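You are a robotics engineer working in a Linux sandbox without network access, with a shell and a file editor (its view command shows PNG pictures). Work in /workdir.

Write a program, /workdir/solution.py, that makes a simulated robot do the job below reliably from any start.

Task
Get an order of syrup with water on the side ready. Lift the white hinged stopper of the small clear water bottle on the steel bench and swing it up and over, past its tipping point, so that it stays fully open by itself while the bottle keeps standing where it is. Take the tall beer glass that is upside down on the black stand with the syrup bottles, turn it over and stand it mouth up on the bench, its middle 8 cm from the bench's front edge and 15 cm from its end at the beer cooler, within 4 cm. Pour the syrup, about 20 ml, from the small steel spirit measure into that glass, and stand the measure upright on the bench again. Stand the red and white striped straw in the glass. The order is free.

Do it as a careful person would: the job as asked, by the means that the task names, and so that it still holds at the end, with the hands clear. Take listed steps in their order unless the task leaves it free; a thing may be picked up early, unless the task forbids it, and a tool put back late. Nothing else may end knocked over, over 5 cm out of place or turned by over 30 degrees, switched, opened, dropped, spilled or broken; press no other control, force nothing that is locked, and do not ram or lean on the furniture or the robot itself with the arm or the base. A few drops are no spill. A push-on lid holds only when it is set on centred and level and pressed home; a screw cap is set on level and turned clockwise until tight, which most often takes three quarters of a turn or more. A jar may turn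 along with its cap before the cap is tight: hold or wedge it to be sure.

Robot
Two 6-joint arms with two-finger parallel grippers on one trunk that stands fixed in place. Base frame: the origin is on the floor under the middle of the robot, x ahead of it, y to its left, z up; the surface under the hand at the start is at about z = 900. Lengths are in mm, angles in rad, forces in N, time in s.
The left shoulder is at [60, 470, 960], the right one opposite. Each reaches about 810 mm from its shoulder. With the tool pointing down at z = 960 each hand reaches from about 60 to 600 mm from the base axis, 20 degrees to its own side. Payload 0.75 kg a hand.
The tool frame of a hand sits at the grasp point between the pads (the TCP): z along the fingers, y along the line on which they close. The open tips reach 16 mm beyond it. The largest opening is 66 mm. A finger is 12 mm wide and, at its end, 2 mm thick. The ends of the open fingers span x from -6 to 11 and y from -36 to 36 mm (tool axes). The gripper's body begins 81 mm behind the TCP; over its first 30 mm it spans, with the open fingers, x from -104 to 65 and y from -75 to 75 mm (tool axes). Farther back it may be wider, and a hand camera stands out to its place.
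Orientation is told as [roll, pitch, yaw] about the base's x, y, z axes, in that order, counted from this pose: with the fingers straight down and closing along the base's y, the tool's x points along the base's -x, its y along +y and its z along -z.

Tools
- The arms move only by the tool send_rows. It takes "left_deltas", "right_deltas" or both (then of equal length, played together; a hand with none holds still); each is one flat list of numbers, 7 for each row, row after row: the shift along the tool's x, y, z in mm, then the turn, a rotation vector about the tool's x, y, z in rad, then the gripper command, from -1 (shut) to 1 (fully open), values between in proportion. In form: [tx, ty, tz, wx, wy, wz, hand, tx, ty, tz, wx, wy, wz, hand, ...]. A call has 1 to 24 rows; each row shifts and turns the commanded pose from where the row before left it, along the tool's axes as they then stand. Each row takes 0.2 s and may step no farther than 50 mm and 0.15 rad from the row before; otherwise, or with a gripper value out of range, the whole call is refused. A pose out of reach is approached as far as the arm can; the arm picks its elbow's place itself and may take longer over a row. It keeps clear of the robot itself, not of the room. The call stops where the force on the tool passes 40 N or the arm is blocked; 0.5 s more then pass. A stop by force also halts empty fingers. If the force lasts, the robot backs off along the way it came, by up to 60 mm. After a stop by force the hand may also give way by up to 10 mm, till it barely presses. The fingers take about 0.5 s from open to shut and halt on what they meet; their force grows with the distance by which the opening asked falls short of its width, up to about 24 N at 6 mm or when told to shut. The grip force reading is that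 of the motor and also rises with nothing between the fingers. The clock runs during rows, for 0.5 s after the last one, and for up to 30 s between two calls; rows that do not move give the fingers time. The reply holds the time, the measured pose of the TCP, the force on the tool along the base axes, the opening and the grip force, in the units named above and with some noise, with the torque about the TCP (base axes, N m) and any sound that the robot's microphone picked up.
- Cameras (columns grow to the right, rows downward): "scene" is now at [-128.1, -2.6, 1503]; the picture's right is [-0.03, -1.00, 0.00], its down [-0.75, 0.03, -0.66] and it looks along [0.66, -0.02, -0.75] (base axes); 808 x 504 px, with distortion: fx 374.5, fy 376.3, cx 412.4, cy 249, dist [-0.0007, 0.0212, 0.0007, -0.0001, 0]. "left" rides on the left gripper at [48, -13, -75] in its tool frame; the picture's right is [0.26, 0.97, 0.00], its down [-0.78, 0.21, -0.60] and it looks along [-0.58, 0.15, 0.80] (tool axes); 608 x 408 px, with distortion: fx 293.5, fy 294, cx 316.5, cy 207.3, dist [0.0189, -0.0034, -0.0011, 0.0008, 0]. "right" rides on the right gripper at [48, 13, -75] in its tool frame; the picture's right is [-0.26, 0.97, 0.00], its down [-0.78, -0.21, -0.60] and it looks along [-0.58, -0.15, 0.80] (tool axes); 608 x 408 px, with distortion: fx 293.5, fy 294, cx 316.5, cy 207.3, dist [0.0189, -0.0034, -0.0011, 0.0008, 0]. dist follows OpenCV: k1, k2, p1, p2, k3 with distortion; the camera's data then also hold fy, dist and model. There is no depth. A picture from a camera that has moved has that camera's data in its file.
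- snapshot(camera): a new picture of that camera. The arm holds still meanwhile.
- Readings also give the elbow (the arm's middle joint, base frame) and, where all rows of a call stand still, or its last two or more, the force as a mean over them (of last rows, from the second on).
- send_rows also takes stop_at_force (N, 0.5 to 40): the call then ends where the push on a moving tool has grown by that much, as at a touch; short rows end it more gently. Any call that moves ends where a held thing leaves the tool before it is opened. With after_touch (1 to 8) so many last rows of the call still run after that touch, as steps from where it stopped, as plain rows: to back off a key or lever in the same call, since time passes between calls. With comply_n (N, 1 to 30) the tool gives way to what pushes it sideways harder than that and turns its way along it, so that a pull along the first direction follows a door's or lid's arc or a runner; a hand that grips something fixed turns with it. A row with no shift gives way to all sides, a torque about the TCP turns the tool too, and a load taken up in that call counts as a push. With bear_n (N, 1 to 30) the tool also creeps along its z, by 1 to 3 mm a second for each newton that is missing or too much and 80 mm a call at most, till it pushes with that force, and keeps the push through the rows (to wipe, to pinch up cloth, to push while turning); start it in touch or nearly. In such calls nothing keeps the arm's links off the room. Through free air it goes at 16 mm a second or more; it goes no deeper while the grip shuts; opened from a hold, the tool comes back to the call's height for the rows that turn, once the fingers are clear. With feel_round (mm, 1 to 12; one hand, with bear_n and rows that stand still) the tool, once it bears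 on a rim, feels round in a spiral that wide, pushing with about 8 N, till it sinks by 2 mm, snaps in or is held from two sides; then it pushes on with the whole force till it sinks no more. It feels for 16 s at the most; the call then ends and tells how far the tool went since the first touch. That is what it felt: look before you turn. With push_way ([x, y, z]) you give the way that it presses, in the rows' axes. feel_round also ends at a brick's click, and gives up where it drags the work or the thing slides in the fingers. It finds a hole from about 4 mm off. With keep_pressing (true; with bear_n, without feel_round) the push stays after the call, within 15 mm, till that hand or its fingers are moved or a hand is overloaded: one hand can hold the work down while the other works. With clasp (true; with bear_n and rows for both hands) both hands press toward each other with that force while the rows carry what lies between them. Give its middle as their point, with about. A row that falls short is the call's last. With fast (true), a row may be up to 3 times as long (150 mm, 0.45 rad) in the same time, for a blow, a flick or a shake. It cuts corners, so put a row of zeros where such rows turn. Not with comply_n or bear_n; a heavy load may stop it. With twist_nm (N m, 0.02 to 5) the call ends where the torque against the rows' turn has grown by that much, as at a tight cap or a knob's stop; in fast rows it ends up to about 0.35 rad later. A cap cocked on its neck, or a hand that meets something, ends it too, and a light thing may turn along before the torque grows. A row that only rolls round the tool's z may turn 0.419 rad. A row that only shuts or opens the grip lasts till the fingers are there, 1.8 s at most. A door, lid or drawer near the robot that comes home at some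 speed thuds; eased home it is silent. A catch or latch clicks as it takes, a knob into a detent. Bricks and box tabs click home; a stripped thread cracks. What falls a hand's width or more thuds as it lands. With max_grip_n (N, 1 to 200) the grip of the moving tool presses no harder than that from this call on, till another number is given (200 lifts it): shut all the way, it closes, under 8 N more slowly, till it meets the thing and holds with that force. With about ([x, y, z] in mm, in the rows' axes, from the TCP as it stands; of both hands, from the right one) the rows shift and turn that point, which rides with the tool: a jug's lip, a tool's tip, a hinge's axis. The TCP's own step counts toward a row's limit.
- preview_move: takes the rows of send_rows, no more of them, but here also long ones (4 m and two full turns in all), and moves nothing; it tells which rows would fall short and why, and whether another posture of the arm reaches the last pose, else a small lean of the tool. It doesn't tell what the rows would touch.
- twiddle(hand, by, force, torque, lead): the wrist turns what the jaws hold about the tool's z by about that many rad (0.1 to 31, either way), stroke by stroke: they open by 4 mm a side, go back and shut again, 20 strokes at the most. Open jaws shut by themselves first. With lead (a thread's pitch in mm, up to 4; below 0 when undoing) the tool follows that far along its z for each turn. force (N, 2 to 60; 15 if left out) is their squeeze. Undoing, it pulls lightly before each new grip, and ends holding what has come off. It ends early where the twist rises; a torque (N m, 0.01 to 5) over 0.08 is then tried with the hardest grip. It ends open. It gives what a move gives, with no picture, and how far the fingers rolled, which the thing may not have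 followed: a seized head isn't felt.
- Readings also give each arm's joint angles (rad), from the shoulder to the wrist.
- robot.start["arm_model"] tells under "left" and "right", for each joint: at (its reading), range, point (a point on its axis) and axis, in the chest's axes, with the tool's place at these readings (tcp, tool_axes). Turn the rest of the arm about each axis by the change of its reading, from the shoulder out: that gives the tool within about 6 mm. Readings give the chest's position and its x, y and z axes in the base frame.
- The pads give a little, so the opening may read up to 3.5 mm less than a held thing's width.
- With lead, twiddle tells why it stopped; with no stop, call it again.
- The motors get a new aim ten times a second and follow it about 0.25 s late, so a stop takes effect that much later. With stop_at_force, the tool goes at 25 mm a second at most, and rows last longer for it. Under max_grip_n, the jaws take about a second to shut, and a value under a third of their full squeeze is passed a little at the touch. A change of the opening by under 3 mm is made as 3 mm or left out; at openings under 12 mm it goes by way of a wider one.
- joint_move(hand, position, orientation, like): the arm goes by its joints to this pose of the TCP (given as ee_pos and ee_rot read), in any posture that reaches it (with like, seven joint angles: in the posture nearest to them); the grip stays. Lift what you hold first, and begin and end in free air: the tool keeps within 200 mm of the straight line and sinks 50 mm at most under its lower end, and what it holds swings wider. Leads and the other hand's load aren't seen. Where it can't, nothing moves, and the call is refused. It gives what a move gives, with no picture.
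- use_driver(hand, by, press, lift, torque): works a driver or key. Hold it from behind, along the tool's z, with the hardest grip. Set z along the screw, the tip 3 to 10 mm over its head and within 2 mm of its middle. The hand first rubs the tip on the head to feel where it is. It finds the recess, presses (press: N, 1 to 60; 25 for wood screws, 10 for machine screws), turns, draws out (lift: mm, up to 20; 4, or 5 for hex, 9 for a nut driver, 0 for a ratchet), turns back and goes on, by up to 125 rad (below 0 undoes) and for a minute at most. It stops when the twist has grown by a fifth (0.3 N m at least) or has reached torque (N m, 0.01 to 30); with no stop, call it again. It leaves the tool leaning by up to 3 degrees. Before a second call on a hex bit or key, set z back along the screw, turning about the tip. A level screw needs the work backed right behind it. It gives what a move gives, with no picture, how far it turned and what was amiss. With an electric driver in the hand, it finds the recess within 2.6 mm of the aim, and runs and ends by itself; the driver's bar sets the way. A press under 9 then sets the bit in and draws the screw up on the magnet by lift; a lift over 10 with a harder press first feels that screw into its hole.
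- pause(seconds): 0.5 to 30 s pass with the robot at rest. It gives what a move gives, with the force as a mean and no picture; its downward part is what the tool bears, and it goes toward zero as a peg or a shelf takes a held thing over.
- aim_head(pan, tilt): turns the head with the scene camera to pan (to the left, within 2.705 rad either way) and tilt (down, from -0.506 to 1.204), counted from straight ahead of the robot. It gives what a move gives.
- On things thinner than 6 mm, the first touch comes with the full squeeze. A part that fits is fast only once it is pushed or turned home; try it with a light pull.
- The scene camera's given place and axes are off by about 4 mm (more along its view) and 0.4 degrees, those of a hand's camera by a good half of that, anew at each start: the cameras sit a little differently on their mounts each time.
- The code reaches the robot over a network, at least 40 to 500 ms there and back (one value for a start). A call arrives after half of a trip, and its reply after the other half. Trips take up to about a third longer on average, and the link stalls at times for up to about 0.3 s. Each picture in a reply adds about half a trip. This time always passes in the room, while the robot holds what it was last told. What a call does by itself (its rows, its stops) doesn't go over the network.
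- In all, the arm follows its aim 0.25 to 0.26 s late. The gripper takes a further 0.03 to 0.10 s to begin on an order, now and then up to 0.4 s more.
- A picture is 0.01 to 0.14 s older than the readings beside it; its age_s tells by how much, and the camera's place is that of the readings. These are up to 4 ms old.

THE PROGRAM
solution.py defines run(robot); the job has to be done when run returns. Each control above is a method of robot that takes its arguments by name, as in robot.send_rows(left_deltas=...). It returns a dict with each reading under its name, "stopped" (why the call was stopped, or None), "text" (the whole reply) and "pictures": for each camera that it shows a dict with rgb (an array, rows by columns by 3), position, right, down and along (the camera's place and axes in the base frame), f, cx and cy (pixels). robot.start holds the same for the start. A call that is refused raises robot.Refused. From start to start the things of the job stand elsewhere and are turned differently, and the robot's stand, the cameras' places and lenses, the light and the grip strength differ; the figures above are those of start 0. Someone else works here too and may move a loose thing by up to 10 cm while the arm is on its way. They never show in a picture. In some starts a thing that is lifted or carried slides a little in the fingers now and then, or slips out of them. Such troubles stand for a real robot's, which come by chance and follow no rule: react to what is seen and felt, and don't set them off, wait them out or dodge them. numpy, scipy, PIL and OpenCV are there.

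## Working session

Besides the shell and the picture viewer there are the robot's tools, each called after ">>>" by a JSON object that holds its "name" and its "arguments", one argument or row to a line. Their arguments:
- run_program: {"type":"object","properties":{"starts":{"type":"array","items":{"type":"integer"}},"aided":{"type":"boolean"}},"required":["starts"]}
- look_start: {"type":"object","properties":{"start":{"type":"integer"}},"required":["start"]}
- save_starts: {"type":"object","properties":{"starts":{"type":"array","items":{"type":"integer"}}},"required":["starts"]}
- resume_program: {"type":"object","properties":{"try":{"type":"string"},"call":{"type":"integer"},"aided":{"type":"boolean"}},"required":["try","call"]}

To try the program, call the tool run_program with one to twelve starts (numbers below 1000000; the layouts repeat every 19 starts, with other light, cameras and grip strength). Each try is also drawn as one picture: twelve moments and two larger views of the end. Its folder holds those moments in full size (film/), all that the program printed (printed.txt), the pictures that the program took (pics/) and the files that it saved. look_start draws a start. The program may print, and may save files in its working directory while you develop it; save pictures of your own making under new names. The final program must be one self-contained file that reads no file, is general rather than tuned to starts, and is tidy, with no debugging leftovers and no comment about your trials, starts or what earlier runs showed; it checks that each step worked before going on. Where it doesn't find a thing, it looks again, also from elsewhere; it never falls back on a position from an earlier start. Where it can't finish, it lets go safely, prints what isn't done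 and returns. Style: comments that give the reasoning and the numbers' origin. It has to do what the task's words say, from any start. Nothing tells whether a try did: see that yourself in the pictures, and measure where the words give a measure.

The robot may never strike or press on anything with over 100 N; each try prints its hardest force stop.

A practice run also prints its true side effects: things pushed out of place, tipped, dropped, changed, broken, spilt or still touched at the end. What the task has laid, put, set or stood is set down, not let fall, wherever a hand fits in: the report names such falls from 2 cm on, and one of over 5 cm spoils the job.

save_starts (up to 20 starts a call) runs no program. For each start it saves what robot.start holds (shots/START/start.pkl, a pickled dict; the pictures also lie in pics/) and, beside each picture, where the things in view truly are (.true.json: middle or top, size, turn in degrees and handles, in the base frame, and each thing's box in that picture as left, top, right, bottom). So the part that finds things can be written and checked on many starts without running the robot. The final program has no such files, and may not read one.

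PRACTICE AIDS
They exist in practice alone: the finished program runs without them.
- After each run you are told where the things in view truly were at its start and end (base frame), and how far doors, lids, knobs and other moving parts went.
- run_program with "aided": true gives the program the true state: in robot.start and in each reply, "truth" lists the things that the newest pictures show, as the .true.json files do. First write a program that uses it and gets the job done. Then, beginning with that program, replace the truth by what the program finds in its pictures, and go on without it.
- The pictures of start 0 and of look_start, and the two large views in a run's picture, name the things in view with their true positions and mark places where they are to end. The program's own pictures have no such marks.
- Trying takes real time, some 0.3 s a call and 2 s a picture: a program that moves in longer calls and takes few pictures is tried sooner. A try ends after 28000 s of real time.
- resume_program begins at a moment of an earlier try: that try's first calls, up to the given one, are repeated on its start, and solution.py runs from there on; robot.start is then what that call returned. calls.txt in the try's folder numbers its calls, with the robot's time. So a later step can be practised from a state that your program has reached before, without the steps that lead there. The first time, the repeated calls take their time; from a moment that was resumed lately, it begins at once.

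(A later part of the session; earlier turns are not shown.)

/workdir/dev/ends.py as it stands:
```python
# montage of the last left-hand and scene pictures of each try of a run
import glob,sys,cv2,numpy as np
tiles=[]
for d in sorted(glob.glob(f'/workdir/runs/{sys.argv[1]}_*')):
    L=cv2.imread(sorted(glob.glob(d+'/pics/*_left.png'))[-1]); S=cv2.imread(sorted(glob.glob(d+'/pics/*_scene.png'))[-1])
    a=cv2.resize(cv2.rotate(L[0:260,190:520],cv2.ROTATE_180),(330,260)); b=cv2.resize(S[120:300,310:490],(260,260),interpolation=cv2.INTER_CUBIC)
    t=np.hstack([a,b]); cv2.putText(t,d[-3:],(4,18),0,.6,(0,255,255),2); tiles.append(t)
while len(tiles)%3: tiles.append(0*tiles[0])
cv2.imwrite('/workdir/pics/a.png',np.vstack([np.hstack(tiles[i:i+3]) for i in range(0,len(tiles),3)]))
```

```bash
cd /workdir/dev; cat parts/a_base.py parts/b_arm.py
```

```text
"""Gets an order of syrup with water on the side ready. Lengths are in mm, in the base frame.

The arms' readings are off by degrees, so arms and cameras are first calibrated on the scratches
of the bench. Then the program repeats: look at everything with the hands clear, and do the first
thing that isn't so yet. The left hand holds the bottle while the right one swings the stopper;
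the left hand turns the glass over and pours; either hand stands the straw in the glass.
"""
import copy
import warnings
from collections import Counter
from contextlib import suppress
from itertools import product

import cv2
import numpy as np
from scipy.ndimage import maximum_filter, uniform_filter1d
from scipy.optimize import least_squares, minimize
from scipy.spatial.distance import cdist
from scipy.spatial.transform import Rotation

TOP = 900.0                                # height of the bench and of the black stand
EY, UP = np.eye(3)[1:]
EX = np.eye(3)[0]  #D
FINGERS_DOWN = np.diag([-1.0, 1.0, -1.0])  # the tool's axes at roll = pitch = yaw = 0
FULL_GAP = 66.0                            # the fingers' largest opening


# --- Geometry and pictures -----------------------------------------------------------------

class Trouble(Exception):
    """A step can't go on as planned."""


def unit(v):
    return v / np.linalg.norm(v, axis=-1, keepdims=True)


def cross(a, b):
    """Cross products along the last axis; several times faster than numpy's for short lists."""
    return a[..., [1, 2, 0]] * b[..., [2, 0, 1]] - a[..., [2, 0, 1]] * b[..., [1, 2, 0]]


def turn(vector):
    """Rotation matrix of a rotation vector."""
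    return cv2.Rodrigues(np.array(vector, float))[0]


def turn_of(matrix):
    return Rotation.from_matrix(matrix).as_rotvec()


def squared(matrix):
    """The rotation nearest to a matrix of rounded axes."""
    u, _, vt = np.linalg.svd(matrix)
    return u @ vt


def heading(yaw):
    return np.array([np.cos(np.radians(yaw)), np.sin(np.radians(yaw)), 0.0])


def aim(yaw, down, roll=0.0):
    """Tool axes for fingers that point toward yaw and so far down (degrees).

    At roll 0 the jaws close level and the hand's camera is underneath; at 180 it is on top.
    """
    yaw, down, roll = np.radians([yaw, down - 90.0, roll])
    return turn(yaw * UP) @ turn(down * EY) @ FINGERS_DOWN @ turn(roll * UP)


def level(yaw, axis, lean=0.0):
    """Tool axes toward yaw that stand a held thing upright, or lean its foot forward by so many degrees."""
    return aim(yaw, np.degrees(np.arctan2(-axis[2], abs(axis[0]))) - lean, 180 * (axis[0] > 0))


def yaw_of(way):
    return np.degrees(np.arctan2(way[1], way[0]))


def back(pose, distance):
    """A pose, which is the TCP's place and the tool's axes, drawn back along its fingers."""
    return pose[0] - distance * pose[1][:, 2], pose[1]


def raised(pose, height):
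    return pose[0] + height * UP, pose[1]


def angle_between(a, b):
    return np.degrees(np.arccos(np.clip(unit(a) @ unit(b), -1.0, 1.0)))


class View:
    """A picture with its camera. The calibration keeps place and axes up to date."""

    def __init__(self, name, picture):
        self.name, self.rgb = name, np.asarray(picture["rgb"])
        self.told_place = np.array(picture["position"], float)
        self.told_axes = squared(np.array([picture[k] for k in ("right", "down", "along")], float).T)
        self.place, self.axes = self.told_place, self.told_axes
        self.focal = np.array([picture["f"], picture.get("fy", picture["f"])], float)
        self.centre = np.array([picture["cx"], picture["cy"]], float)
        self.dist = np.array(picture.get("dist", np.zeros(5)), float)
        # On a log scale, contrasts don't depend on the brightness of the light.
        self.grey = np.log(cv2.cvtColor(self.rgb, cv2.COLOR_RGB2GRAY).astype(np.float32) + 10)
        self.free = np.ones(self.grey.shape, np.uint8)  # 0 where the robot hides the room
        self.free[:3] = self.free[-3:] = self.free[:, :3] = self.free[:, -3:] = 0
        self.joints, self.fields = None, {}

    def pixels(self, points):
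        local = (np.asarray(points, float) - self.place) @ self.axes
        depth = np.maximum(local[..., 2], 1e-3)
        x, y = np.clip(local[..., 0] / depth, -2, 2), np.clip(local[..., 1] / depth, -2, 2)
        k1, k2, p1, p2, k3 = self.dist
        r = x * x + y * y
        gain = 1 + r * (k1 + r * (k2 + r * k3))
        return np.stack([x * gain + 2 * p1 * x * y + p2 * (r + 2 * x * x),
                         y * gain + 2 * p2 * x * y + p1 * (r + 2 * y * y)], -1) * self.focal + self.centre

    def sample(self, image, points):
        """Values of an image of this view at a grid of points in the room."""
        uv = self.pixels(points).astype(np.float32)
        return cv2.remap(image, uv[..., 0], uv[..., 1], cv2.INTER_LINEAR)

    def hide(self, points, margin=4):
        """Marks the outline of a convex part of the robot as hiding the room."""
        points = points[(points - self.place) @ self.axes[:, 2] > 3]
        if len(points) >= 3:
            hull = cv2.convexHull(np.rint(self.pixels(points)).astype(np.int32))
            cv2.fillConvexPoly(self.free, hull, 0)
            cv2.polylines(self.free, [hull], True, 0, 2 * margin + 1)


def at_height(place, rays, z):
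    """Where rays from a place meet the level z."""
    return place + rays * ((z - place[..., 2]) / rays[..., 2])[..., None]


def level_grid(x0, x1, y0, y1, step, z=TOP):
    x, y = np.meshgrid(np.arange(x0, x1, step), np.arange(y0, y1, step), indexing="ij")
    return np.stack([x, y, np.full(x.shape, z)], -1)


def around(place, reach):
    """Places 3 mm apart on the level of this one."""
    return place + level_grid(-reach, reach + 1, -reach, reach + 1, 3.0, 0.0).reshape(-1, 3)

# --- The arm -------------------------------------------------------------------------------

REAL_JOINTS = [0, 1, 3, 4, 5, 6]  # the third of the seven readings is a dummy
# From commanded against read joint angles: friction makes a joint trail by PLAY on either side
# of where gravity leaves it (SAG). Each is a fixed part and a part per metre of the hand's lever.
PLAY = np.array([[3.0, 2.0, 8.0, 3.0, 4.0, 4.0], [0, 37, 0, 0, 0, 0]]) / 1000
SAG = np.array([[0.0, -6.0, 6.0, 0.0, 0.0, 0.0], [0, 57, 0, 52, 27, 0]]) / 1000
# The hand's shape in tool axes, from the task's figures and from pictures of one hand taken by
# the other. A finger is a V frame, given as sections (z, x from, x to, inner y, outer y).
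FINGER = [(16, -4, 10, 0, 3), (0, -10, 15, 1, 8), (-20, -19, 23, 2, 14),
          (-40, -27, 30, 3, 21), (-60, -30, 31, 3, 24)]
HAND_BLOCKS = [((-31, 31), (-75, 75), (-97, -66)),       # rail
               ((31, 65), (-28, 28), (-92, -64)),        # camera
               ((-110, -62), (-23, 23), (-138, -92)),    # bracket opposite the camera
               ((-62, 26), (-22, 22), (-138, -100))]     # motor


def block_points(block):
    """Points no more than 22 mm apart on the faces of a box."""
    sides = [np.linspace(a, b, int(np.ceil((b - a) / 22)) + 1) for a, b in block]
    points = np.stack(np.meshgrid(*sides), -1).reshape(-1, 3)
    return points[np.isin(points, np.ravel(block)).any(1)]


def finger_points(gap, side):
    return np.array([[x, side * (gap / 2 + y), z] for z, *s in FINGER for x in s[:2] for y in s[2:]], float)


HAND_POINTS = np.vstack([block_points(block) for block in HAND_BLOCKS])
NO_LOAD = np.zeros((0, 4))


def levers(tcp, tool, points, axes):
    """The lever in metres about each joint of the hand's weight, which lies 100 behind the TCP."""
    return cross(tcp - 100 * tool[:, 2] - points, axes)[:, 2] / 1000


class Arm:
    """One arm. Its joints and poses are the true ones: the readings, corrected by errors.

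    errors holds the six joints' offsets, the foot's shift (x, y, z) and lean (about x, y), and
    how far the second to fifth joint flex for each metre of the hand's lever.
    """

    def __init__(self, robot, side):
        self.robot, self.side = robot, side
        model, chest = robot.start["arm_model"][side], np.array(robot.start["chest position"])
        self.model_at, self.limits, points, axes = (
            np.array(model[key], float)[REAL_JOINTS] for key in ("at", "range", "point", "axis"))
        self.model_points, self.model_axes = points + chest, unit(axes)
        self.model_tcp, self.model_tool = model["tcp"] + chest, squared(np.array(model["tool_axes"]).T)
        view = View(side, robot.start["pictures"][side])
        self.mount_place = self.model_tool.T @ (view.place - self.model_tcp)
        self.mount_axes = self.model_tool.T @ view.axes
        self.errors = np.zeros(15)
        self.way, self.bias = np.zeros(6), np.zeros((2, 6))  # each joint's last direction; see follow
        self.command, self.grip = self.model_at.copy(), 1.0
        self.thing = self.foot = self.axis = None  # what is held, with its foot and axis in tool axes
        self.load = NO_LOAD  # balls (centre in tool axes, radius) that outline it
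        self.origin, self.trail = None, []  # where its foot was taken from, and the joints passed since
        self.read(robot.start)
        self.ideal = copy.copy(self)  # the arm as its controller takes it to be

    def read(self, reply):
        self.reading = np.array(reply[self.side + "_joint angles"], float)[REAL_JOINTS]
        self.gap = reply[self.side + "_finger_gap"]

    def _check_grip(self):
        if self.thing and self.gap < self.thing.gaps[0]:
            name, self.thing, self.load = self.thing.name, None, NO_LOAD
            raise Trouble(f"the {name} has slipped out of the fingers")

    @property
    def offset(self):
        return self.errors[:6]

    @property
    def joints(self):
        return self.reading + self.offset

    def chain(self, joints, errors=None):
        """The TCP, the tool's axes, and each joint's point and axis."""
        rotation, shift, points, axes = np.eye(3), np.zeros(3), np.empty((6, 3)), np.empty((6, 3))
        for i, angle in enumerate(joints - self.model_at):
            points[i], axes[i] = rotation @ self.model_points[i] + shift, rotation @ self.model_axes[i]
            rotation = rotation @ turn(self.model_axes[i] * angle)
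            shift = points[i] - rotation @ self.model_points[i]
        errors = self.errors if errors is None else errors
        tcp, tool = rotation @ self.model_tcp + shift, rotation @ self.model_tool
        spins = axes * (np.r_[0, errors[11:], 0] * levers(tcp, tool, points, axes))[:, None]
        spins[0] = errors[9], errors[10], 0
        return tcp + errors[6:9] + cross(spins, tcp - points).sum(0), turn(spins.sum(0)) @ tool, points, axes

    def pose(self, joints=None):
        return self.chain(self.joints if joints is None else joints)[:2]

    def solve(self, place, tool, near):
        """The joints for a pose, in the posture of near; None if it is out of reach."""
        joints = np.array(near, float)
        for _ in range(30):
            tcp, now, points, axes = self.chain(joints)
            error = np.r_[(place - tcp) / 300, turn_of(tool @ now.T)]  # 300 mm count as 1 rad
            if np.abs(error).max() < 1e-4:
                return joints
            jacobian = np.r_[cross(axes, tcp - points).T / 300, axes.T]
            step = jacobian.T @ np.linalg.solve(jacobian @ jacobian.T + 1e-5 * np.eye(6), error)
            joints += step * min(1.0, 0.6 / np.abs(step).max())
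        return None

    def slack(self, joints):
        """How near any joint comes to the end of its range."""
        motor = np.asarray(joints) - self.offset
        return np.minimum(motor - self.limits[:, 0], self.limits[:, 1] - motor).min()

    def postures(self, place, tool):
        """The joints for a pose with the elbow up, for either bend of the wrist."""
        wrist = place - 200 * tool[:, 2] - self.model_points[1]  # the wrist is 200 behind the TCP
        if np.linalg.norm(wrist) > 595:  # upper arm 306 and forearm 300, not quite straight
            return []
        waist = np.arctan2(wrist[1], wrist[0]) * self.model_axes[0, 2]
        joints = self.solve(place, tool, [waist, 0.0, 1.6, 0.5, 0.8, 0.0])
        if joints is None or joints[2] < 0.1:
            return []
        both = [(j + np.pi) % (2 * np.pi) - np.pi
                for j in (joints, joints * [1, 1, 1, 1, -1, 1] + [0, 0, 0, np.pi, 0, np.pi])]
        both = [self.solve(place, tool, j) for j in both]
        return [j for j in both if j is not None and self.slack(j) > 0.04]

    def track(self, poses, near):
        """The joints along poses; None where one is out of reach, or wrist or elbow would straighten."""
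        path = []
        for place, tool in poses:
            joints = self.solve(place, tool, near)
            if joints is None or self.slack(joints) < 0.01 or joints[4] * np.sign(near[4]) < 0.12 or joints[2] < 0.35:
                return None
            path.append(joints)
            near = joints
        return path

    def balls(self, joints, gap, load=None, fingers=True):
        """Points with radii that outline the arm, its hand and its load."""
        tcp, tool, points, _ = self.chain(joints)
        hand = np.vstack([HAND_POINTS] + [finger_points(gap, side) for side in (-1, 1) if fingers])
        local = np.vstack([np.c_[hand, np.zeros(len(hand))], [[0, 0, -150, 36], [0, 0, -190, 40]],
                           self.load if load is None else load])
        shoulder, elbow, wrist = points[1], points[2], points[4]
        share = np.linspace(0, 1, 9)[:, None]
        links = np.vstack([np.c_[wrist + (elbow - wrist) * share, [40] * 4 + [30] * 5],
                           np.c_[elbow + (shoulder - elbow) * share[:6], [38] * 6]])
        return np.vstack([np.c_[tcp + local[:, :3] @ tool.T, local[:, 3]], links])

    def hull(self):
        """A few large balls that cover the arm as it stands."""
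        tcp, tool = self.pose()
        hand = np.array([(0, 0, -15, 30 + self.gap / 4), (0, -45, -78, 46), (0, 45, -78, 46), (45, 0, -78, 34),
                         (-85, 0, -115, 40), (-20, 0, -120, 48)])
        return np.vstack([np.c_[tcp + hand[:, :3] @ tool.T, hand[:, 3]], self.balls(self.joints, 0)[-15:]])

    def _rows(self, commands):
        """Rows that lead the command through these motor angles, each within 50 mm and 0.15 rad."""
        rows, (place, tool) = [], self.ideal.pose(self.command)
        for command in commands:
            goal, goal_tool = self.ideal.pose(command)
            spin = turn_of(tool.T @ goal_tool)
            count = int(span((place, tool), (goal, goal_tool), 48, 0.145)) + 1
            shift = (goal - place) / count
            for _ in range(count):
                rows.append([*(tool.T @ shift), *(spin / count), self.grip])
                tool = tool @ turn(spin / count)
            place, tool, self.command = goal, goal_tool, command
        return np.array(rows)

    def _command_for(self, joints):
        """The motor angles to ask for, so that the arm comes to rest at these joints."""
        factors = np.array([np.ones(6), levers(*self.chain(joints))])
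        sag, play = (SAG * factors).sum(0), (PLAY * np.abs(factors)).sum(0)
        bias = (self.bias[0] * (1 - self.way) + self.bias[1] * (1 + self.way)) / 2
        return joints - self.offset - sag - bias + play * self.way

    def _send(self, rows, **options):
        for first in range(0, len(rows), 24):
            reply = self.robot.send_rows(
                **{self.side + "_deltas": rows[first:first + 24].ravel().tolist()}, **options)
            self.read(reply)
            if reply["stopped"] or self.thing and self.gap < self.thing.gaps[0]:
                self.command = self.reading
                self.jump(self.joints)
                raise Trouble(f"the {self.side} arm was stopped: {reply['stopped']}")

    def jump(self, joints):
        """A move by the joints. Rows are relative; this also tells where the command now stands."""
        self.way = np.zeros(6)
        command = self._command_for(joints)
        place, tool = self.ideal.pose(command)
        with warnings.catch_warnings():
            warnings.simplefilter("ignore")  # a level hand has no unique angles; any will do
            angles = Rotation.from_matrix(tool @ FINGERS_DOWN).as_euler("xyz")
        reply = self.robot.joint_move(hand=self.side, position=place.tolist(), orientation=angles.tolist(),
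                                      like=np.insert(command, 2, 0.0).tolist())
        self.read(reply)
        self.command = command
        self.trail.append(joints)
        self._check_grip()
        if reply["stopped"] or np.abs(self.joints - joints).max() > 0.5:
            self.command = self.reading
            raise Trouble(f"the {self.side} arm didn't reach its posture: {reply['stopped']}")

    def follow(self, path, learn=1.0):
        """Plays joint vectors, one a row, with friction and sag fed forward.

        What a joint still lacks at the end is learnt as a bias for its direction, and half of
        it for the other. Nothing must be learnt where the hand may bear on something.
        """
        commands, before, start = [], self.joints, self.reading
        for joints in path:
            self.way = np.clip(self.way + (joints - before) / 0.002, -1, 1)  # friction turns round in 0.004 rad
            commands.append(self._command_for(joints))
            before = joints
        self._send(self._rows(commands))
        self.trail += path[5:-1:6] + path[-1:]
        lack = np.clip(self.joints - path[-1], -0.03, 0.03)
        lack *= learn * ((np.abs(self.reading - start) > 0.004) | (np.abs(lack) > 0.0025))
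        self.bias += lack * (0.75 + 0.25 * np.array([-self.way, self.way]))

    def line(self, place, tool=None, speed=100.0, spin=0.5, learn=1.0):
        """Goes straight to a pose, easing in and out; speeds are peaks, per second."""
        start = self.pose()
        self.sweep(eased(start, (place, start[1] if tool is None else tool), speed, spin), learn)

    def sweep(self, poses, learn=1.0):
        """Passes through poses that lie 0.2 s apart."""
        path = self.track(poses, self.joints)
        if path is None:
            raise Trouble(f"the {self.side} arm has no way to {np.round(poses[-1][0])}")
        self.follow(path, learn)

    def go(self, place, tool=None, speed=100.0, spin=0.5, within=1.5):
        """A straight move, then small ones until the hand is within so many mm."""
        tool = self.pose()[1] if tool is None else tool
        for _ in range(5):
            self.line(place, tool, speed, spin)
            tcp, now = self.pose()
            if np.linalg.norm(tcp - place) < within and np.linalg.norm(turn_of(now.T @ tool)) < 0.01 * within:
                return
            speed, spin = min(speed, 30.0), min(spin, 0.2)

    def touch_down(self, place, tool, beyond):
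        """Lowers the hand to where it should bear on the bench, and on; tells whether it met something."""
        self.go(place + 14 * UP, tool, 50)
        self.line(place + 7 * UP, tool, 20)  # learns how the joints trail on the way down
        for depth in np.arange(0.0, beyond + 4, 4):
            self.line(place - depth * UP, tool, 15, learn=0)
            lag = self.pose()[0][2] - place[2] + depth
            print('   touch', depth, round(lag, 2), self.pose()[0] - place, self.robot.last[self.side + '_force'])  #D
            if lag > 3.5:  # in free air it is under 2
                self.line(place + (lag - depth - 1) * UP, tool, 15, learn=0)
                return True
        return False

    def swing(self, goal):
        """Goes straight in joint space, with steps that keep the tool near the limits for a row."""
        start = self.joints
        count = int(np.max(np.abs(goal - start) / [0.07, 0.07, 0.09, 0.12, 0.1, 0.14]) * 1.5) + 2
        path = [start + (goal - start) * share for share in ease(count)]
        if min(abs(joints[4]) for joints in [start] + path) > 0.25:
            return self.follow(path, 0.4)  # at speed, much of what is lacking is chance
        # With the wrist nearly straight, tool poses don't tell the posture: go by the joints,
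        # in short legs so that the way stays the one that was checked.
        legs = int(np.max(np.abs(goal - start) / [0.6, 0.6, 0.6, 1.3, 0.9, 1.8])) + 1
        for leg in range(1, legs + 1):
            joints = start + (goal - start) * leg / legs
            if abs(joints[4]) < 0.12:
                joints[4] = np.copysign(0.12, goal[4])
            self.jump(joints)

    def set_gap(self, gap, force=200.0, wait=1):
        """Opens or shuts the fingers; returns the opening that they came to."""
        self.grip = float(np.clip(2 * gap / FULL_GAP - 1, -1, 1))
        self._send(np.array([[0.0] * 6 + [self.grip]] * wait), max_grip_n=force)
        return self.gap

    def hold(self, thing, foot, axis):
        """Notes how a thing lies in the hand, from its foot and axis in the room.

        The flat pads centre it between them and turn it into their plane.
        """
        tcp, tool = self.pose()
        self.thing, self.foot, self.axis = thing, tool.T @ (foot - tcp) * [1, 0, 1], unit(tool.T @ axis * [1, 0, 1])
        self.load = thing.load(self.foot, self.axis)

    def held(self):
        """The held thing's foot and axis in the room."""
        tcp, tool = self.pose()
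        return tcp + tool @ self.foot, tool @ self.axis

    def take(self, thing, foot, axis, force=200.0):
        """Shuts the fingers, which takes up to a second, and checks that the thing is between them."""
        if not thing.gaps[0] <= self.set_gap(0, force, 5) <= thing.gaps[1]:
            raise Trouble(f"the fingers shut to {self.gap} mm, so not on the {thing.name}")
        self.hold(thing, foot, axis)
        self.origin, self.trail = foot, [self.joints]

    def release(self, gap=FULL_GAP):
        self.thing, self.load = None, NO_LOAD
        self.set_gap(gap, wait=4)


def ease(count):
    share = np.arange(1, count + 1) / count
    return share * share * (3 - 2 * share)


def between(start, goal, shares):
    spin = turn_of(goal[1] @ start[1].T)
    return [(start[0] + (goal[0] - start[0]) * share, turn(spin * share) @ start[1]) for share in shares]


def span(start, goal, shift, spin):
    """How many steps of at most this shift and spin lie between two poses."""
    return max(np.linalg.norm(goal[0] - start[0]) / shift, np.linalg.norm(turn_of(goal[1] @ start[1].T)) / spin)


def eased(start, goal, speed, spin):
    """Poses 0.2 s apart from start to goal. The easing peaks at 1.5 times the mean speed."""
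    seconds = 1.5 * span(start, goal, speed, spin)
    return between(start, goal, ease(max(2, int(np.ceil(seconds / 0.2)))))
```

```bash
cd /workdir/dev; cat parts/e_room.py parts/e_room_eyes.py parts/d_straw.py parts/d_find.py; cat k1.py ks.sh; python3 ends.py 034; python3 vol.py 034
```

```text
# --- Keeping clear -------------------------------------------------------------------------

# Space that the arms stay out of, measured in pictures from the bench's front corner at the
# cooler: boxes as (x range, y range, z range), and round things as (x, y, radius, height).
BOXES = {
    "bench": ((0, 720), (-1500, 0), (-900, 0)),
    "stand": ((228, 720), (82, 580), (-900, 0)),
    "hoses": ((-60, 230), (130, 580), (-900, -36)),
    "cooler": ((237, 720), (197, 580), (0, 900)),
    "drip tray": ((82, 255), (220, 490), (20, 78)),
    "taps": ((110, 255), (255, 480), (300, 600)),
    "syrup bottles": ((360, 720), (100, 185), (0, 322)),
    "card reader": ((280, 480), (-150, -55), (0, 62)),
    "back row": ((400, 720), (-1500, -60), (0, 260)),
    "utensils": ((255, 400), (-1500, -480), (0, 35)),
}
POSTS = {
    "syrup bottle": (356, 141, 39, 322),
    "tumbler on the tray": (136, 311, 45, 175),
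    "first tumbler": (330, -220, 43, 100),
    "second tumbler": (330, -320, 43, 100),
    "third tumbler": (330, -420, 43, 100),
}
TRUNK = ((-400, 170), (-700, 700), (0, 840))  # the robot's platform, in the base frame


class Room:
    """Boxes, upright cylinders and the lying straw; the arms keep clear of them and of each other."""

    def __init__(self, corner, arms):
        self.arms, self.posts, self.straw = arms, {}, None
        self.boxes = {name: np.array(box, float) + corner[:, None] for name, box in BOXES.items()}
        self.boxes["trunk"] = np.array(TRUNK, float)
        for name, (x, y, radius, height) in POSTS.items():
            self.put(name, corner + [x, y, 0], radius, height)

    def put(self, name, place, radius, top, bottom=0.0):
        self.posts[name] = place[:2], radius, TOP + bottom, TOP + top

    def having(self, *post):
        """The room as it would be with a round thing there."""
        room = copy.copy(self)
        room.posts = dict(self.posts)
        room.put(*post)
        return room

    def gaps(self, arm, path, gap, skip=(), **options):
        """Each obstacle's least distance from the arm and its load along a path of joints."""
        balls = np.vstack([arm.balls(joints, gap, **options) for joints in path])
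        centres, radii, gaps = balls[:, :3], balls[:, 3], {}
        skip = (*skip, arm.thing.name) if arm.thing else skip
        for name, box in self.boxes.items():
            if name not in skip:
                gaps[name] = outside(np.maximum(box[:, 0] - centres, centres - box[:, 1]), radii)
        for name, (place, radius, bottom, top) in self.posts.items():
            if name not in skip:
                across = np.linalg.norm(centres[:, :2] - place, axis=1) - radius
                gaps[name] = outside(np.c_[across, np.maximum(bottom - centres[:, 2], centres[:, 2] - top)], radii)
        if self.straw and "straw" not in skip:  # 10 in radius, or it would pass between the balls
            middle, way = self.straw
            nearest = middle + np.clip((centres - middle) @ way, -STRAW.height / 2, STRAW.height / 2)[:, None] * way
            gaps["straw"] = float(np.min(np.linalg.norm(centres - nearest, axis=1) - radii)) - 10
        for other in self.arms.values():
            if other is not arm and "other arm" not in skip:
                hull = other.hull()
                gaps["other arm"] = float(np.min(cdist(centres, hull[:, :3]) - hull[:, 3] - radii[:, None]))
        return gaps

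    def clearance(self, *arguments, **options):
        return min(self.gaps(*arguments, **options).values())

    def _is_free(self, arm, start, goal, needs):
        count = int(np.max(np.abs(goal - start) / [0.04, 0.04, 0.05, 0.1, 0.08, 0.15])) + 2
        path = start + (goal - start) * np.linspace(0, 1, count)[:, None]
        return all(gap >= needs[name] for first in range(min(4, count))
                   for name, gap in self.gaps(arm, path[first::4], arm.gap).items())

    def travel(self, arm, goal):
        """Takes the arm to these joints, by way of one or two other postures if it has to."""
        start, dice, ways = arm.joints, np.random.default_rng(0), [[goal]]
        for spread in np.linspace(0.1, 1.0, 400):
            detour = np.array([0, -0.5, -0.3, 0, 0, 0]) * spread  # back and up is where the room is free
            shares = [[0.5], [0.0], [1.0], [0.0, 1.0], [0.2, 0.8]][dice.integers(5)]
            ways.append([start + (goal - start) * share + detour
                         + spread * dice.normal(0, [0.3, 0.3, 0.4, 0.5, 0.5, 0.4]) for share in shares] + [goal])
        ends = self.gaps(arm, [start, goal], arm.gap)
        # 30 mm covers the arm's trailing at speed; less has to do where the way's ends have less.
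        for most in (30.0, 12.0):
            needs = {name: min(most, gap - 0.15 * abs(gap) - 1) for name, gap in ends.items()}
            for way in ways:
                if arm.slack(way) > 0.005 and all(abs(joints[0]) < 2 for joints in way) and all(
                        self._is_free(arm, a, b, needs) for a, b in zip([start] + way, way)):
                    print('      travel', arm.side, len(way), most, 'need %.0f' % min(needs.values()))  #D
                    for joints in way:
                        arm.swing(joints)
                    return
        raise Trouble(f"the {arm.side} arm has no clear way")

    def rate(self, arm, poses, gap, skip=(), near=None, **options):
        """How well the arm passes straight through poses, and its joints on the way.

        The merit is the clearance in mm, up to 30, less something for a nearly straight wrist and
        for a joint that has no range left for corrections. Without near, both bends are tried.
        """
        dense = poses[:1]
        for start, goal in zip(poses, poses[1:]):
            dense += between(start, goal, np.linspace(0, 1, int(span(start, goal, 20, 0.2)) + 2)[1:])
        best = -np.inf, None
        for first in arm.postures(*poses[0]) if near is None else [near]:
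            path = arm.track(dense, first)
            if path:
                bends = np.array(path)[:, 4]
                merit = min(30.0, self.clearance(arm, path, gap, skip, **options))
                merit -= 40 * max(0.0, 0.4 - np.abs(bends).min()) + 2 * (bends[0] < 0)
                merit -= 150 * max(0.0, 0.12 - arm.slack(path))
                best = max(best, (merit, path), key=lambda pair: pair[0])
        return best


def outside(excess, radii):
    """The least signed distance of balls from a shape, given their excess along its axes."""
    return float(np.min(np.linalg.norm(np.maximum(excess, 0), axis=1) + np.minimum(excess.max(1), 0) - radii))


class Eyes:
    """Takes pictures, places their cameras and marks what the robot itself hides in them."""

    def __init__(self, robot, arms):
        self.robot, self.arms, self.calibration = robot, arms, None

    def take(self, name):
        view = View(name, self.robot.snapshot(camera=name)["pictures"][name])
        if name != "scene":
            # The arm may have crept since its last reading; the picture's own data are newer.
            arm, tool = self.arms[name], view.told_axes @ self.arms[name].mount_axes.T
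            view.joints = arm.ideal.solve(view.told_place - tool @ arm.mount_place, tool, arm.reading)
            if view.joints is not None:
                arm.reading = view.joints
            view.joints = arm.reading
        if self.calibration:
            self.calibration.correct(view)
        # To a hand's camera the other arm is mostly behind what it looks at, so it isn't marked.
        for arm in self.arms.values() if name == "scene" else [self.arms[name]]:
            tcp, tool, joints, _ = arm.chain(arm.joints)
            for side in (-1, 1):
                view.hide(tcp + finger_points(arm.gap, side) @ tool.T)
            if name == "scene":
                view.hide(tcp + HAND_POINTS @ tool.T)
                cube = block_points([(-40, 40)] * 3)  # the links are up to 80 thick
                for a, b in zip([joints[1], joints[2], joints[4]], [joints[2], joints[4], tcp - 140 * tool[:, 2]]):
                    view.hide(np.vstack([a + cube, b + cube]))
        return view



def redness(view):
    """Red and blue beyond green, as a share of the picture's brightness. Warm light doesn't count."""
    if "red" not in view.fields:
        rgb, free = cv2.GaussianBlur(view.rgb.astype(np.float32) + 1, (0, 0), 0.6), view.free > 0
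        rgb /= np.median(rgb[free] / rgb[free][:, 1:2], axis=0)  # the colour cast
        view.fields["red"] = rgb @ np.float32([1, -2, 1]) / np.percentile(rgb[free][:, 1], 70).astype(np.float32)
    return view.fields["red"]


def pinkness(ridge, red):
    """From 0 to 1. The stripes blur to a ridge of 0.05 (in glare) to 0.3; plain red has 0.8 and more."""
    return np.clip(np.tanh(ridge / 0.06), 0, 1) * np.clip(4 - 5 * red, 0, 1)


def straw_scores(views, middles, ways):
    """How much of each of these straight straws shows as a thin pink line (0 to 1)."""
    points = middles[:, None] + np.arange(-97.5, 98, 3)[:, None] * ways[:, None]
    total = count = 0
    for view in views:
        aside = unit(cross(middles - view.place, ways))[:, None]
        # Three steps along are one stripe; three steps across are the straw's width.
        red = [uniform_filter1d(view.sample(redness(view), points + k * aside), 3) for k in (-8, -2, 0, 2, 8)]
        seen, middle = view.sample(view.free, points), sum(red[1:4]) / 3
        total += pinkness(middle - np.maximum(red[0], red[4]), middle) * seen
        count += seen
    # A stretch that no picture shows counts a little against a guess.
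    return (total / np.maximum(count, 1)).mean(1) / (0.3 + 0.7 * (count > 0).mean(1))


def fit_straw(views, place, starts, steps):
    """Refines the best of the starts; place turns a list of such values into middles and ways."""
    starts = np.array(starts, float)
    first = starts[straw_scores(views, *place(starts)).argmax()]
    best, score = climb(lambda values: straw_scores(views, *place(values[None]))[0], first, steps)
    middles, ways = place(best[None])
    return middles[0], ways[0], score


def find_lying_straw(views, corner):
    """The middle and direction of the straw on the bench (it may overhang), and the match's score."""
    grid = level_grid(corner[0] - 100, corner[0] + 390, corner[1] - 900, corner[1] + 40, 2.0, TOP + STRAW.radii[0])
    pink = 0
    for view in views:
        red = cv2.GaussianBlur(view.sample(redness(view), grid), (0, 0), 1.0)
        ridge = red - cv2.morphologyEx(red, cv2.MORPH_OPEN, np.ones((9, 9)))  # what is under 18 mm wide
        pink += pinkness(ridge, red) * view.sample(view.free, grid)
    starts = []  # for each direction, the best place for a line of the straw's length: 99 cells of 2 mm
    for yaw in np.arange(0, 180, 1.5):
        reach = np.rint(49 * heading(yaw)[1::-1]).astype(int)
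        line = cv2.line(np.zeros((99, 99), np.float32), (49 - reach).tolist(), (49 + reach).tolist(), 1.0)
        match = cv2.filter2D(pink, -1, line, borderType=cv2.BORDER_CONSTANT)[50:-50, 50:-50]
        starts.append([*grid[50:-50, 50:-50][np.unravel_index(match.argmax(), match.shape)][:2], yaw])

    def place(values):
        middles = np.clip(values[:, :2], [corner[0], -np.inf], [np.inf, corner[1]])  # or it would have fallen
        return np.c_[middles, np.full(len(values), TOP + STRAW.radii[0])], np.array([heading(y) for y in values[:, 2]])

    return fit_straw(views, place, starts, [3, 3, 1])


def find_standing_straw(views, glass):
    """The middle and direction of a straw that stands in the glass, and the match's score."""
    def place(values):  # where it meets the floor and where it passes the mouth, both inside the wall
        feet, tops = (v / np.maximum(1, np.linalg.norm(v, axis=1, keepdims=True) / reach)
                      for v, reach in ((values[:, :2], 21), (values[:, 2:], 26)))
        ways = unit(np.c_[tops - feet, np.full(len(values), GLASS.height - GLASS_FLOOR)])
        return glass + np.c_[feet, np.full(len(values), GLASS_FLOOR)] + STRAW.height / 2 * ways, ways

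    feet = [(0, 0)] + [radius * heading(yaw)[:2] for radius in (10, 19) for yaw in range(0, 360, 30)]
    starts = [(*foot, *23 * heading(yaw)[:2]) for foot in feet for yaw in range(0, 360, 10)]
    return fit_straw(views, place, starts, [3] * 4)


def find_held_straw(views, foot, axis, tool):
    """The foot and axis near these of a straw between the pads, and the match's score."""
    def place(values):  # its slide along and across itself, and its turn about the tool's y
        axes = np.array([turn(np.radians(angle) * tool[:, 1]) @ axis for angle in values[:, 2]])
        grips = foot + STRAW.grip * axis + values[:, :1] * axes + values[:, 1:2] * cross(tool[:, 1], axes)
        return grips - (STRAW.grip - STRAW.height / 2) * axes, axes

    starts = list(product((-15, 0, 15), range(-12, 13, 3), range(-45, 46)))
    middle, axis, score = fit_straw(views, place, starts, [5, 2, 1])
    return middle - STRAW.height / 2 * axis, axis, score


def syrup_shade(view, glass):
    """How much darker the bottom of the glass is than the bench around it, on a log scale."""
    ring = np.array([heading(yaw) for yaw in range(0, 360, 10)])
    pool = glass + (GLASS_FLOOR + 8) * UP + np.arange(3, 16, 3)[:, None, None] * ring
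    return np.median(view.sample(view.grey, glass + 40 * ring[None])) - np.median(view.sample(view.grey, pool))

# --- Finding things ------------------------------------------------------------------------

def strong_peaks(values):
    return np.flatnonzero((values >= 0.4 * values.max()) & (values == maximum_filter(values, 15)))


def find_corner(scene):
    """The bench's front corner at the cooler, from its two edges as seen from above."""
    grid = level_grid(120, 800, -500, 560, 1.0)
    xs, ys = grid[:, 0, 0], grid[0, :, 1]
    grey = cv2.GaussianBlur(scene.sample(scene.grey, grid), (0, 0), 1.5)
    # Coming from the right, the end is the first long step from light steel to dark. Medians
    # along an edge ignore whatever stands on it or crosses it.
    step = np.median(-np.gradient(grey, axis=1)[(xs > 380) & (xs < 650)], axis=0) * (ys > 50)
    end = strong_peaks(step)[0]
    # The front edge gleams. The drawers' edges below it run the same way, but seem nearer.
    profile = np.median(grey[:, max(0, end - 420):end - 10], axis=1)
    ridge = (2 * profile - np.roll(profile, 6) - np.roll(profile, -6)) * ((xs > 130) & (xs < 520))
    front = strong_peaks(ridge)[-1]
    if step[end] < 0.02 or ridge[front] < 0.06:
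        return None
    return np.array([xs[front], ys[end], TOP])
from kin import *
for i in map(int,sys.argv[1:]):
    rob=setup(i); print('== start',i,rob.C,rob.W['measure'][0]-rob.C); t=time.time()
    run(rob); print('time',round(rob.t),'calls',rob.calls,'pics',rob.pics,'cpu',round(time.time()-t),flush=True)
cat /tmp/k_a.txt /tmp/k_b.txt | awk '/^== /{printf "\n%s %s: ",$2,$3} /plan (take|put|pour|stand|push|hold)/{printf "%s%s ",substr($2,1,2) substr($4,1,2),"=" $NF} /Break|Giving|Not done|ready|Error/{printf "%s ",$0} /^time/{printf "%s",$2}' | cut -c1-250
189 width 47.2 depth 14.7 -> 26 ml
190 width 47.5 depth 14.6 -> 26 ml
191 width 43.7 depth 15.9 -> 24 ml
192 width 44.2 depth 15.9 -> 24 ml
193 width 41.6 depth 14.8 -> 20 ml
194 width 45.6 depth 16.0 -> 26 ml
195 width 42.4 depth 15.6 -> 22 ml
196 width 42.0 depth 16.8 -> 23 ml
197 width 44.3 depth 14.6 -> 23 ml
198 width 39.4 depth 17.2 -> 21 ml
199 width 46.4 depth 16.0 -> 27 ml
200 width 46.2 depth 16.1 -> 27 ml
```

View /workdir/pics/a.png

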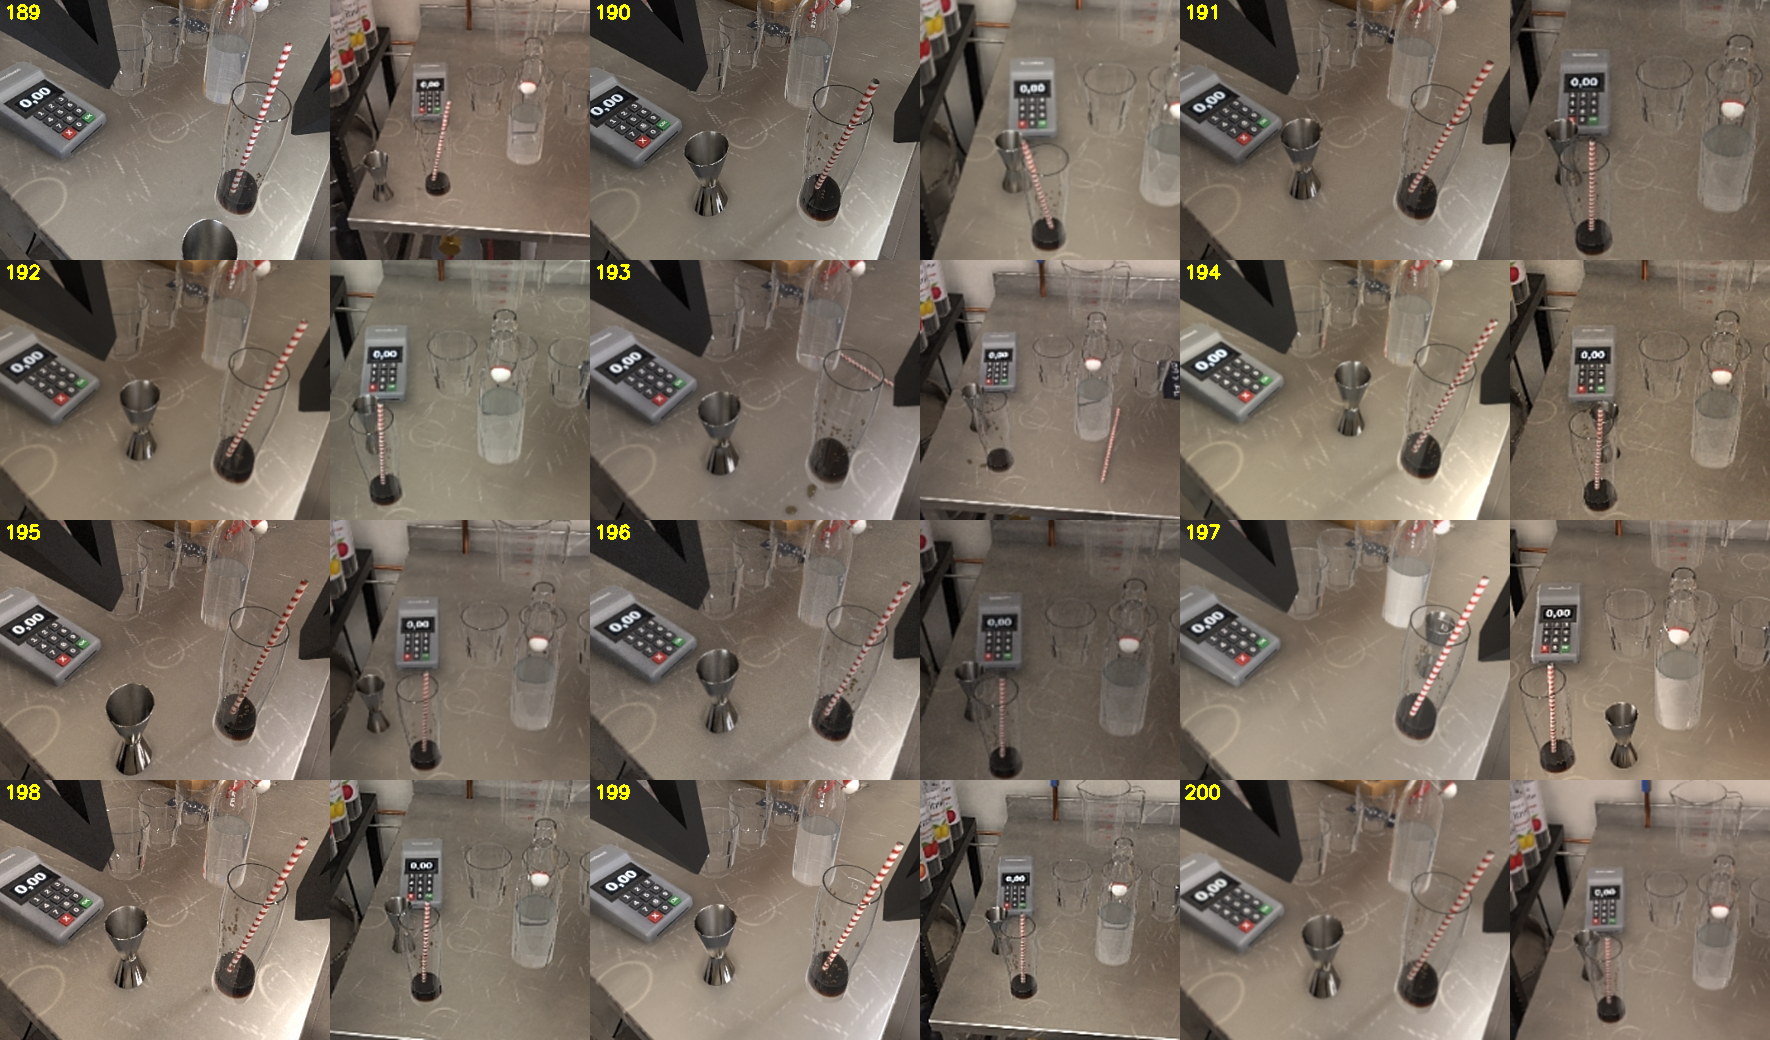

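```bash
cd /workdir/dev; cat parts/d_round.py | sed -n 1,180p; ls /workdir | head -50; ls /workdir/tries 2>/dev/null | tail -20
```

```text
def edge_field(view, blur):
    """For each pixel, cosine and sine of twice its edge's direction, times the edge's clarity.

    Glass and steel look lighter or darker than what is behind them, so only the direction counts.
    """
    if blur not in view.fields:
        gy, gx = np.gradient(cv2.GaussianBlur(view.grey, (0, 0), 0.8))
        power = gx * gx + gy * gy
        # The median is the picture's grain; an edge of a few times that counts nearly in full.
        power += 4 * np.median(power[view.free > 0]) + 1e-5
        field = cv2.GaussianBlur(np.dstack([gx * gx - gy * gy, 2 * gx * gy]) / power[..., None], (0, 0), blur)
        view.fields[blur] = np.dstack([field * view.free[..., None], view.free]).astype(np.float32)
    return view.fields[blur]


def edge_support(view, points, tangents, blur):
    """How well edges run along the tangents at these points (-1 to 1), and whether they are in view."""
    uv = view.pixels(points)
    du, dv = np.moveaxis(view.pixels(points + tangents) - uv, -1, 0)
    uv = uv.astype(np.float32)
    cosine, sine, seen = np.moveaxis(cv2.remap(edge_field(view, blur), uv[..., 0], uv[..., 1], cv2.INTER_LINEAR), -1, 0)
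    return (cosine * (dv * dv - du * du) - sine * 2 * du * dv) / (du * du + dv * dv + 1e-9), seen


def best_place(score, places):
    """Of places 3 mm apart on a level, the best by score(places, rough), refined to 0.4 mm."""
    rough, found = score(places, True), []
    for _ in range(4):
        best = places[rough.argmax()]
        rough[np.linalg.norm(places - best, axis=1) < 9] = -1
        for cell in (1.5, 0.4):
            near = best + level_grid(-3 * cell, 3.1 * cell, -3 * cell, 3.1 * cell, cell, 0.0).reshape(-1, 3)
            fine = score(near, False)
            best = near[fine.argmax()]
        found.append((best, fine.max()))
    return max(found, key=lambda pair: pair[1])


def climb(score, start, steps):
    """The values near start with the highest score, and that score."""
    simplex = np.vstack([start, start + np.diag(steps)])
    fit = minimize(lambda values: -score(values), start, method="Nelder-Mead",
                   options={"initial_simplex": simplex, "xatol": 0.05, "fatol": 1e-3})
    return fit.x, -fit.fun


class Round:
    """A round thing: its profile and the rings that show on it, both as (height, radius).

    Fine rings show only from close by. The fingers come with an opening, and take it at the
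    height grip, with that point of its axis at seat in tool axes; they then stop within gaps.
    """

    def __init__(self, name, profile, opening, grip, seat, gaps, rings=(), fine_rings=()):
        self.name, self.opening, self.grip, self.seat, self.gaps = name, opening, grip, np.array(seat), gaps
        self.rings, self.fine_rings = rings, fine_rings
        self.heights, self.radii = np.array(profile, float).T
        self.height = self.heights[-1]

    def radius(self, height):
        return np.interp(height, self.heights, self.radii)

    def grasp(self, foot, axis, tool):
        return foot + self.grip * axis - tool @ self.seat, tool

    def outline(self, feet, axis, eye, step, close):
        """Points and tangents of the outline for each of the feet, and which of them can be seen."""
        sight = eye - feet
        rise = sight @ axis
        toward = sight - rise[:, None] * axis
        distance = np.linalg.norm(toward, axis=1)[:, None]
        toward = toward / distance
        aside = cross(axis, toward)

        def outward(angles):
            return np.cos(angles)[..., None] * toward[:, None] + np.sin(angles)[..., None] * aside[:, None]

        h = np.arange(self.heights[0] + step / 2, self.height, step)
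        r, slope = self.radius(h), (self.radius(h + 1) - self.radius(h - 1)) / 2
        cosine = (r + slope * (rise[:, None] - h)) / distance  # where the line of sight grazes the wall
        parts = []
        for side in (-1, 1):
            out = outward(side * np.arccos(np.clip(cosine, -1, 1)))
            parts.append((h[:, None] * axis + r[:, None] * out, axis + slope[:, None] * out, np.abs(cosine) < 0.9))
        for height, radius in self.rings + self.fine_rings * close:
            # From close by, reflections streak the walls lengthwise, so the rings count for more.
            count = int((220 if close else 5 * radius) / step)
            angles = np.linspace(-np.pi, np.pi, count, endpoint=False) + 0 * distance
            out = outward(angles)
            whole = rise > height if height else rise < 0  # from behind, only its near half shows
            whole &= (height, radius) in self.rings
            parts.append((height * axis + radius * out, cross(axis, out), whole[:, None] | (np.abs(angles) < 1.6)))
        points, tangents, shown = (np.concatenate(part, 1) for part in zip(*parts))
        return feet[:, None] + points, tangents, shown

    def scores(self, views, feet, axis, blur, step=3.0, close=False):
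        """The mean edge support of the outline over the views, for each of the feet."""
        total, count = np.zeros(len(feet)), np.zeros(len(feet))
        for view in views:
            for first in range(0, len(feet), 4000):
                some = slice(first, first + 4000)
                points, tangents, shown = self.outline(feet[some], axis, view.place, step, close)
                support, seen = edge_support(view, points, tangents, blur)
                total[some] += (support * shown).sum(1) / shown.sum(1)
                count[some] += (seen * shown).sum(1) / shown.sum(1)
        return total / np.maximum(count, 0.6 * min(len(views), 4))  # a glimpse of a part isn't a sighting

    def find(self, views, feet, axis=UP):
        return best_place(lambda some, rough: self.scores(views, some, axis, *((1.2, 7.0) if rough else (0.7,))), feet)

    def refine(self, view, foot, axis):
        """The foot within 10 of this one, in all three directions, that fits a close picture best.

        A hand's camera sits fast on the hand, so this is true to the fingers in any posture. Its
        height is known to some 3 mm, and a larger change of that has to be earned.
        """
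        known_z = foot[2]
        sight = unit(foot + self.height / 2 * axis - view.place)
        aside = unit(cross(sight, axis))
        frame = np.array([1.5 * sight, aside, cross(sight, aside)])  # depth shows least
        for blur, cell, count in ((2.0, 1.25, 17), (1.0, 0.5, 7)):
            feet = foot + (np.indices((count,) * 3).reshape(3, -1).T - count // 2) * cell @ frame
            scores = self.scores([view], feet, axis, blur, close=True) - 0.001 * (feet[:, 2] - known_z) ** 2
            foot = feet[scores.argmax()]
        return foot, scores.max()

    def spot(self, view, foot, axis):
        """The foot in a close picture: near this one, unless a place within 110 fits clearly better."""
        feet = around(foot, 110)
        rough, fits = self.scores([view], feet, axis, 2.5, 5.0, close=True), [self.refine(view, foot, axis)]
        for _ in range(3):
            rough[np.linalg.norm(feet - fits[-1][0], axis=1) < 15] = -1
            fits.append(self.refine(view, feet[rough.argmax()], axis))
        print('      spot', self.name, [(np.round(f - foot).tolist(), round(float(s), 2)) for f, s in fits])  #D
        return max(fits, key=lambda fit: fit[1] + 0.03 * (fit is fits[0]))[0]

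    def in_hand(self, view, foot, axis, tool):
        """Its foot and axis near these, from a picture by the hand that holds it.

        Between flat pads it can shift along the tool's x and z and turn about its y. Small shifts
        and turns together look much alike, so each of the first 30 mm or degrees has to earn 0.003.
        """
        def placed(shifts, angle):
            now = turn(np.radians(angle) * tool[:, 1]) @ axis
            return foot + self.grip * (axis - now) + shifts @ tool.T, now

        def merits(shifts, angle, blur):
            return (self.scores([view], *placed(shifts, angle), blur, close=True)
                    - 0.003 * np.minimum(np.linalg.norm(shifts, axis=1) + abs(angle), 30))

        grid = np.array([(x, 0, z) for x in np.arange(-self.grip, self.grip, 1.2) for z in range(-14, 15, 2)])
        rough = [(found.max(), *grid[found.argmax()], angle)
                 for angle in np.arange(-39, 40, 3.0) for found in [merits(grid, angle, 2.0)]]
        fits = [climb(lambda v: merits(v[None, :3], v[3], 1.0)[0] - 0.02 * v[1] ** 2, start[1:], [0.5, 0.5, 1.5, 2])
                for start in sorted(rough)[-5:]]
        best = max(fits, key=lambda fit: fit[1])[0]
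        print('      in hand', self.name, best, round(max(f[1] for f in fits), 2), round(merits(np.zeros((1, 3)), 0, 1.0)[0], 2))  #D
        return placed(best[:3], best[3])

    def load(self, foot, axis):
        """Points on the thing, as balls, from its foot and axis in tool axes."""
        heights = np.linspace(0, self.height, int(self.height / 20) + 1)
        out = unit(cross(axis, EY))
        return np.array([[*(foot + h * axis + self.radius(h) * (turn(axis * angle) @ out)), 0]
                         for h in heights for angle in np.arange(8) * np.pi / 4])


# Sizes are measured in close pictures. The glass is held where it is slim and straight, near its
# centre of mass, with little to spare on the way in, because the cooler is right beside it. Its
# rings are the foot, the floor and the mouth. The measure is held by its waist. The straw's foot
# is its far end; it is held 20 from the other, and will stand out of the glass by 50.
GLASS_FLOOR = 12.0
GLASS = Round("glass", [(0, 25.3), (15, 24.3), (35, 23.3), (55, 23.7), (73, 25.3), (88, 26.8), (105, 28.4),
                        (120, 29.5), (140, 29), (158, 27.5)], opening=60.0, grip=64.0, seat=(0, 0, 4), gaps=(41, 55),
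              rings=((0, 24), (GLASS_FLOOR, 22.6), (158, 27.5)))
MEASURE = Round("measure", [(0, 18.8), (36.5, 8.6), (88, 21.5)], opening=54.0, grip=36.5, seat=(2.5, 0, -1),
                gaps=(14, 34), rings=((0, 18.8), (88, 21.4)), fine_rings=((36.2, 8.7), (85.2, 20.7)))
STRAW = Round("straw", [(0, 3), (197, 3)], opening=30.0, grip=177.0, seat=(3, 0, 13), gaps=(2, 8))
dev
pics
runs
shots
solution.py
start0
tab.py
```

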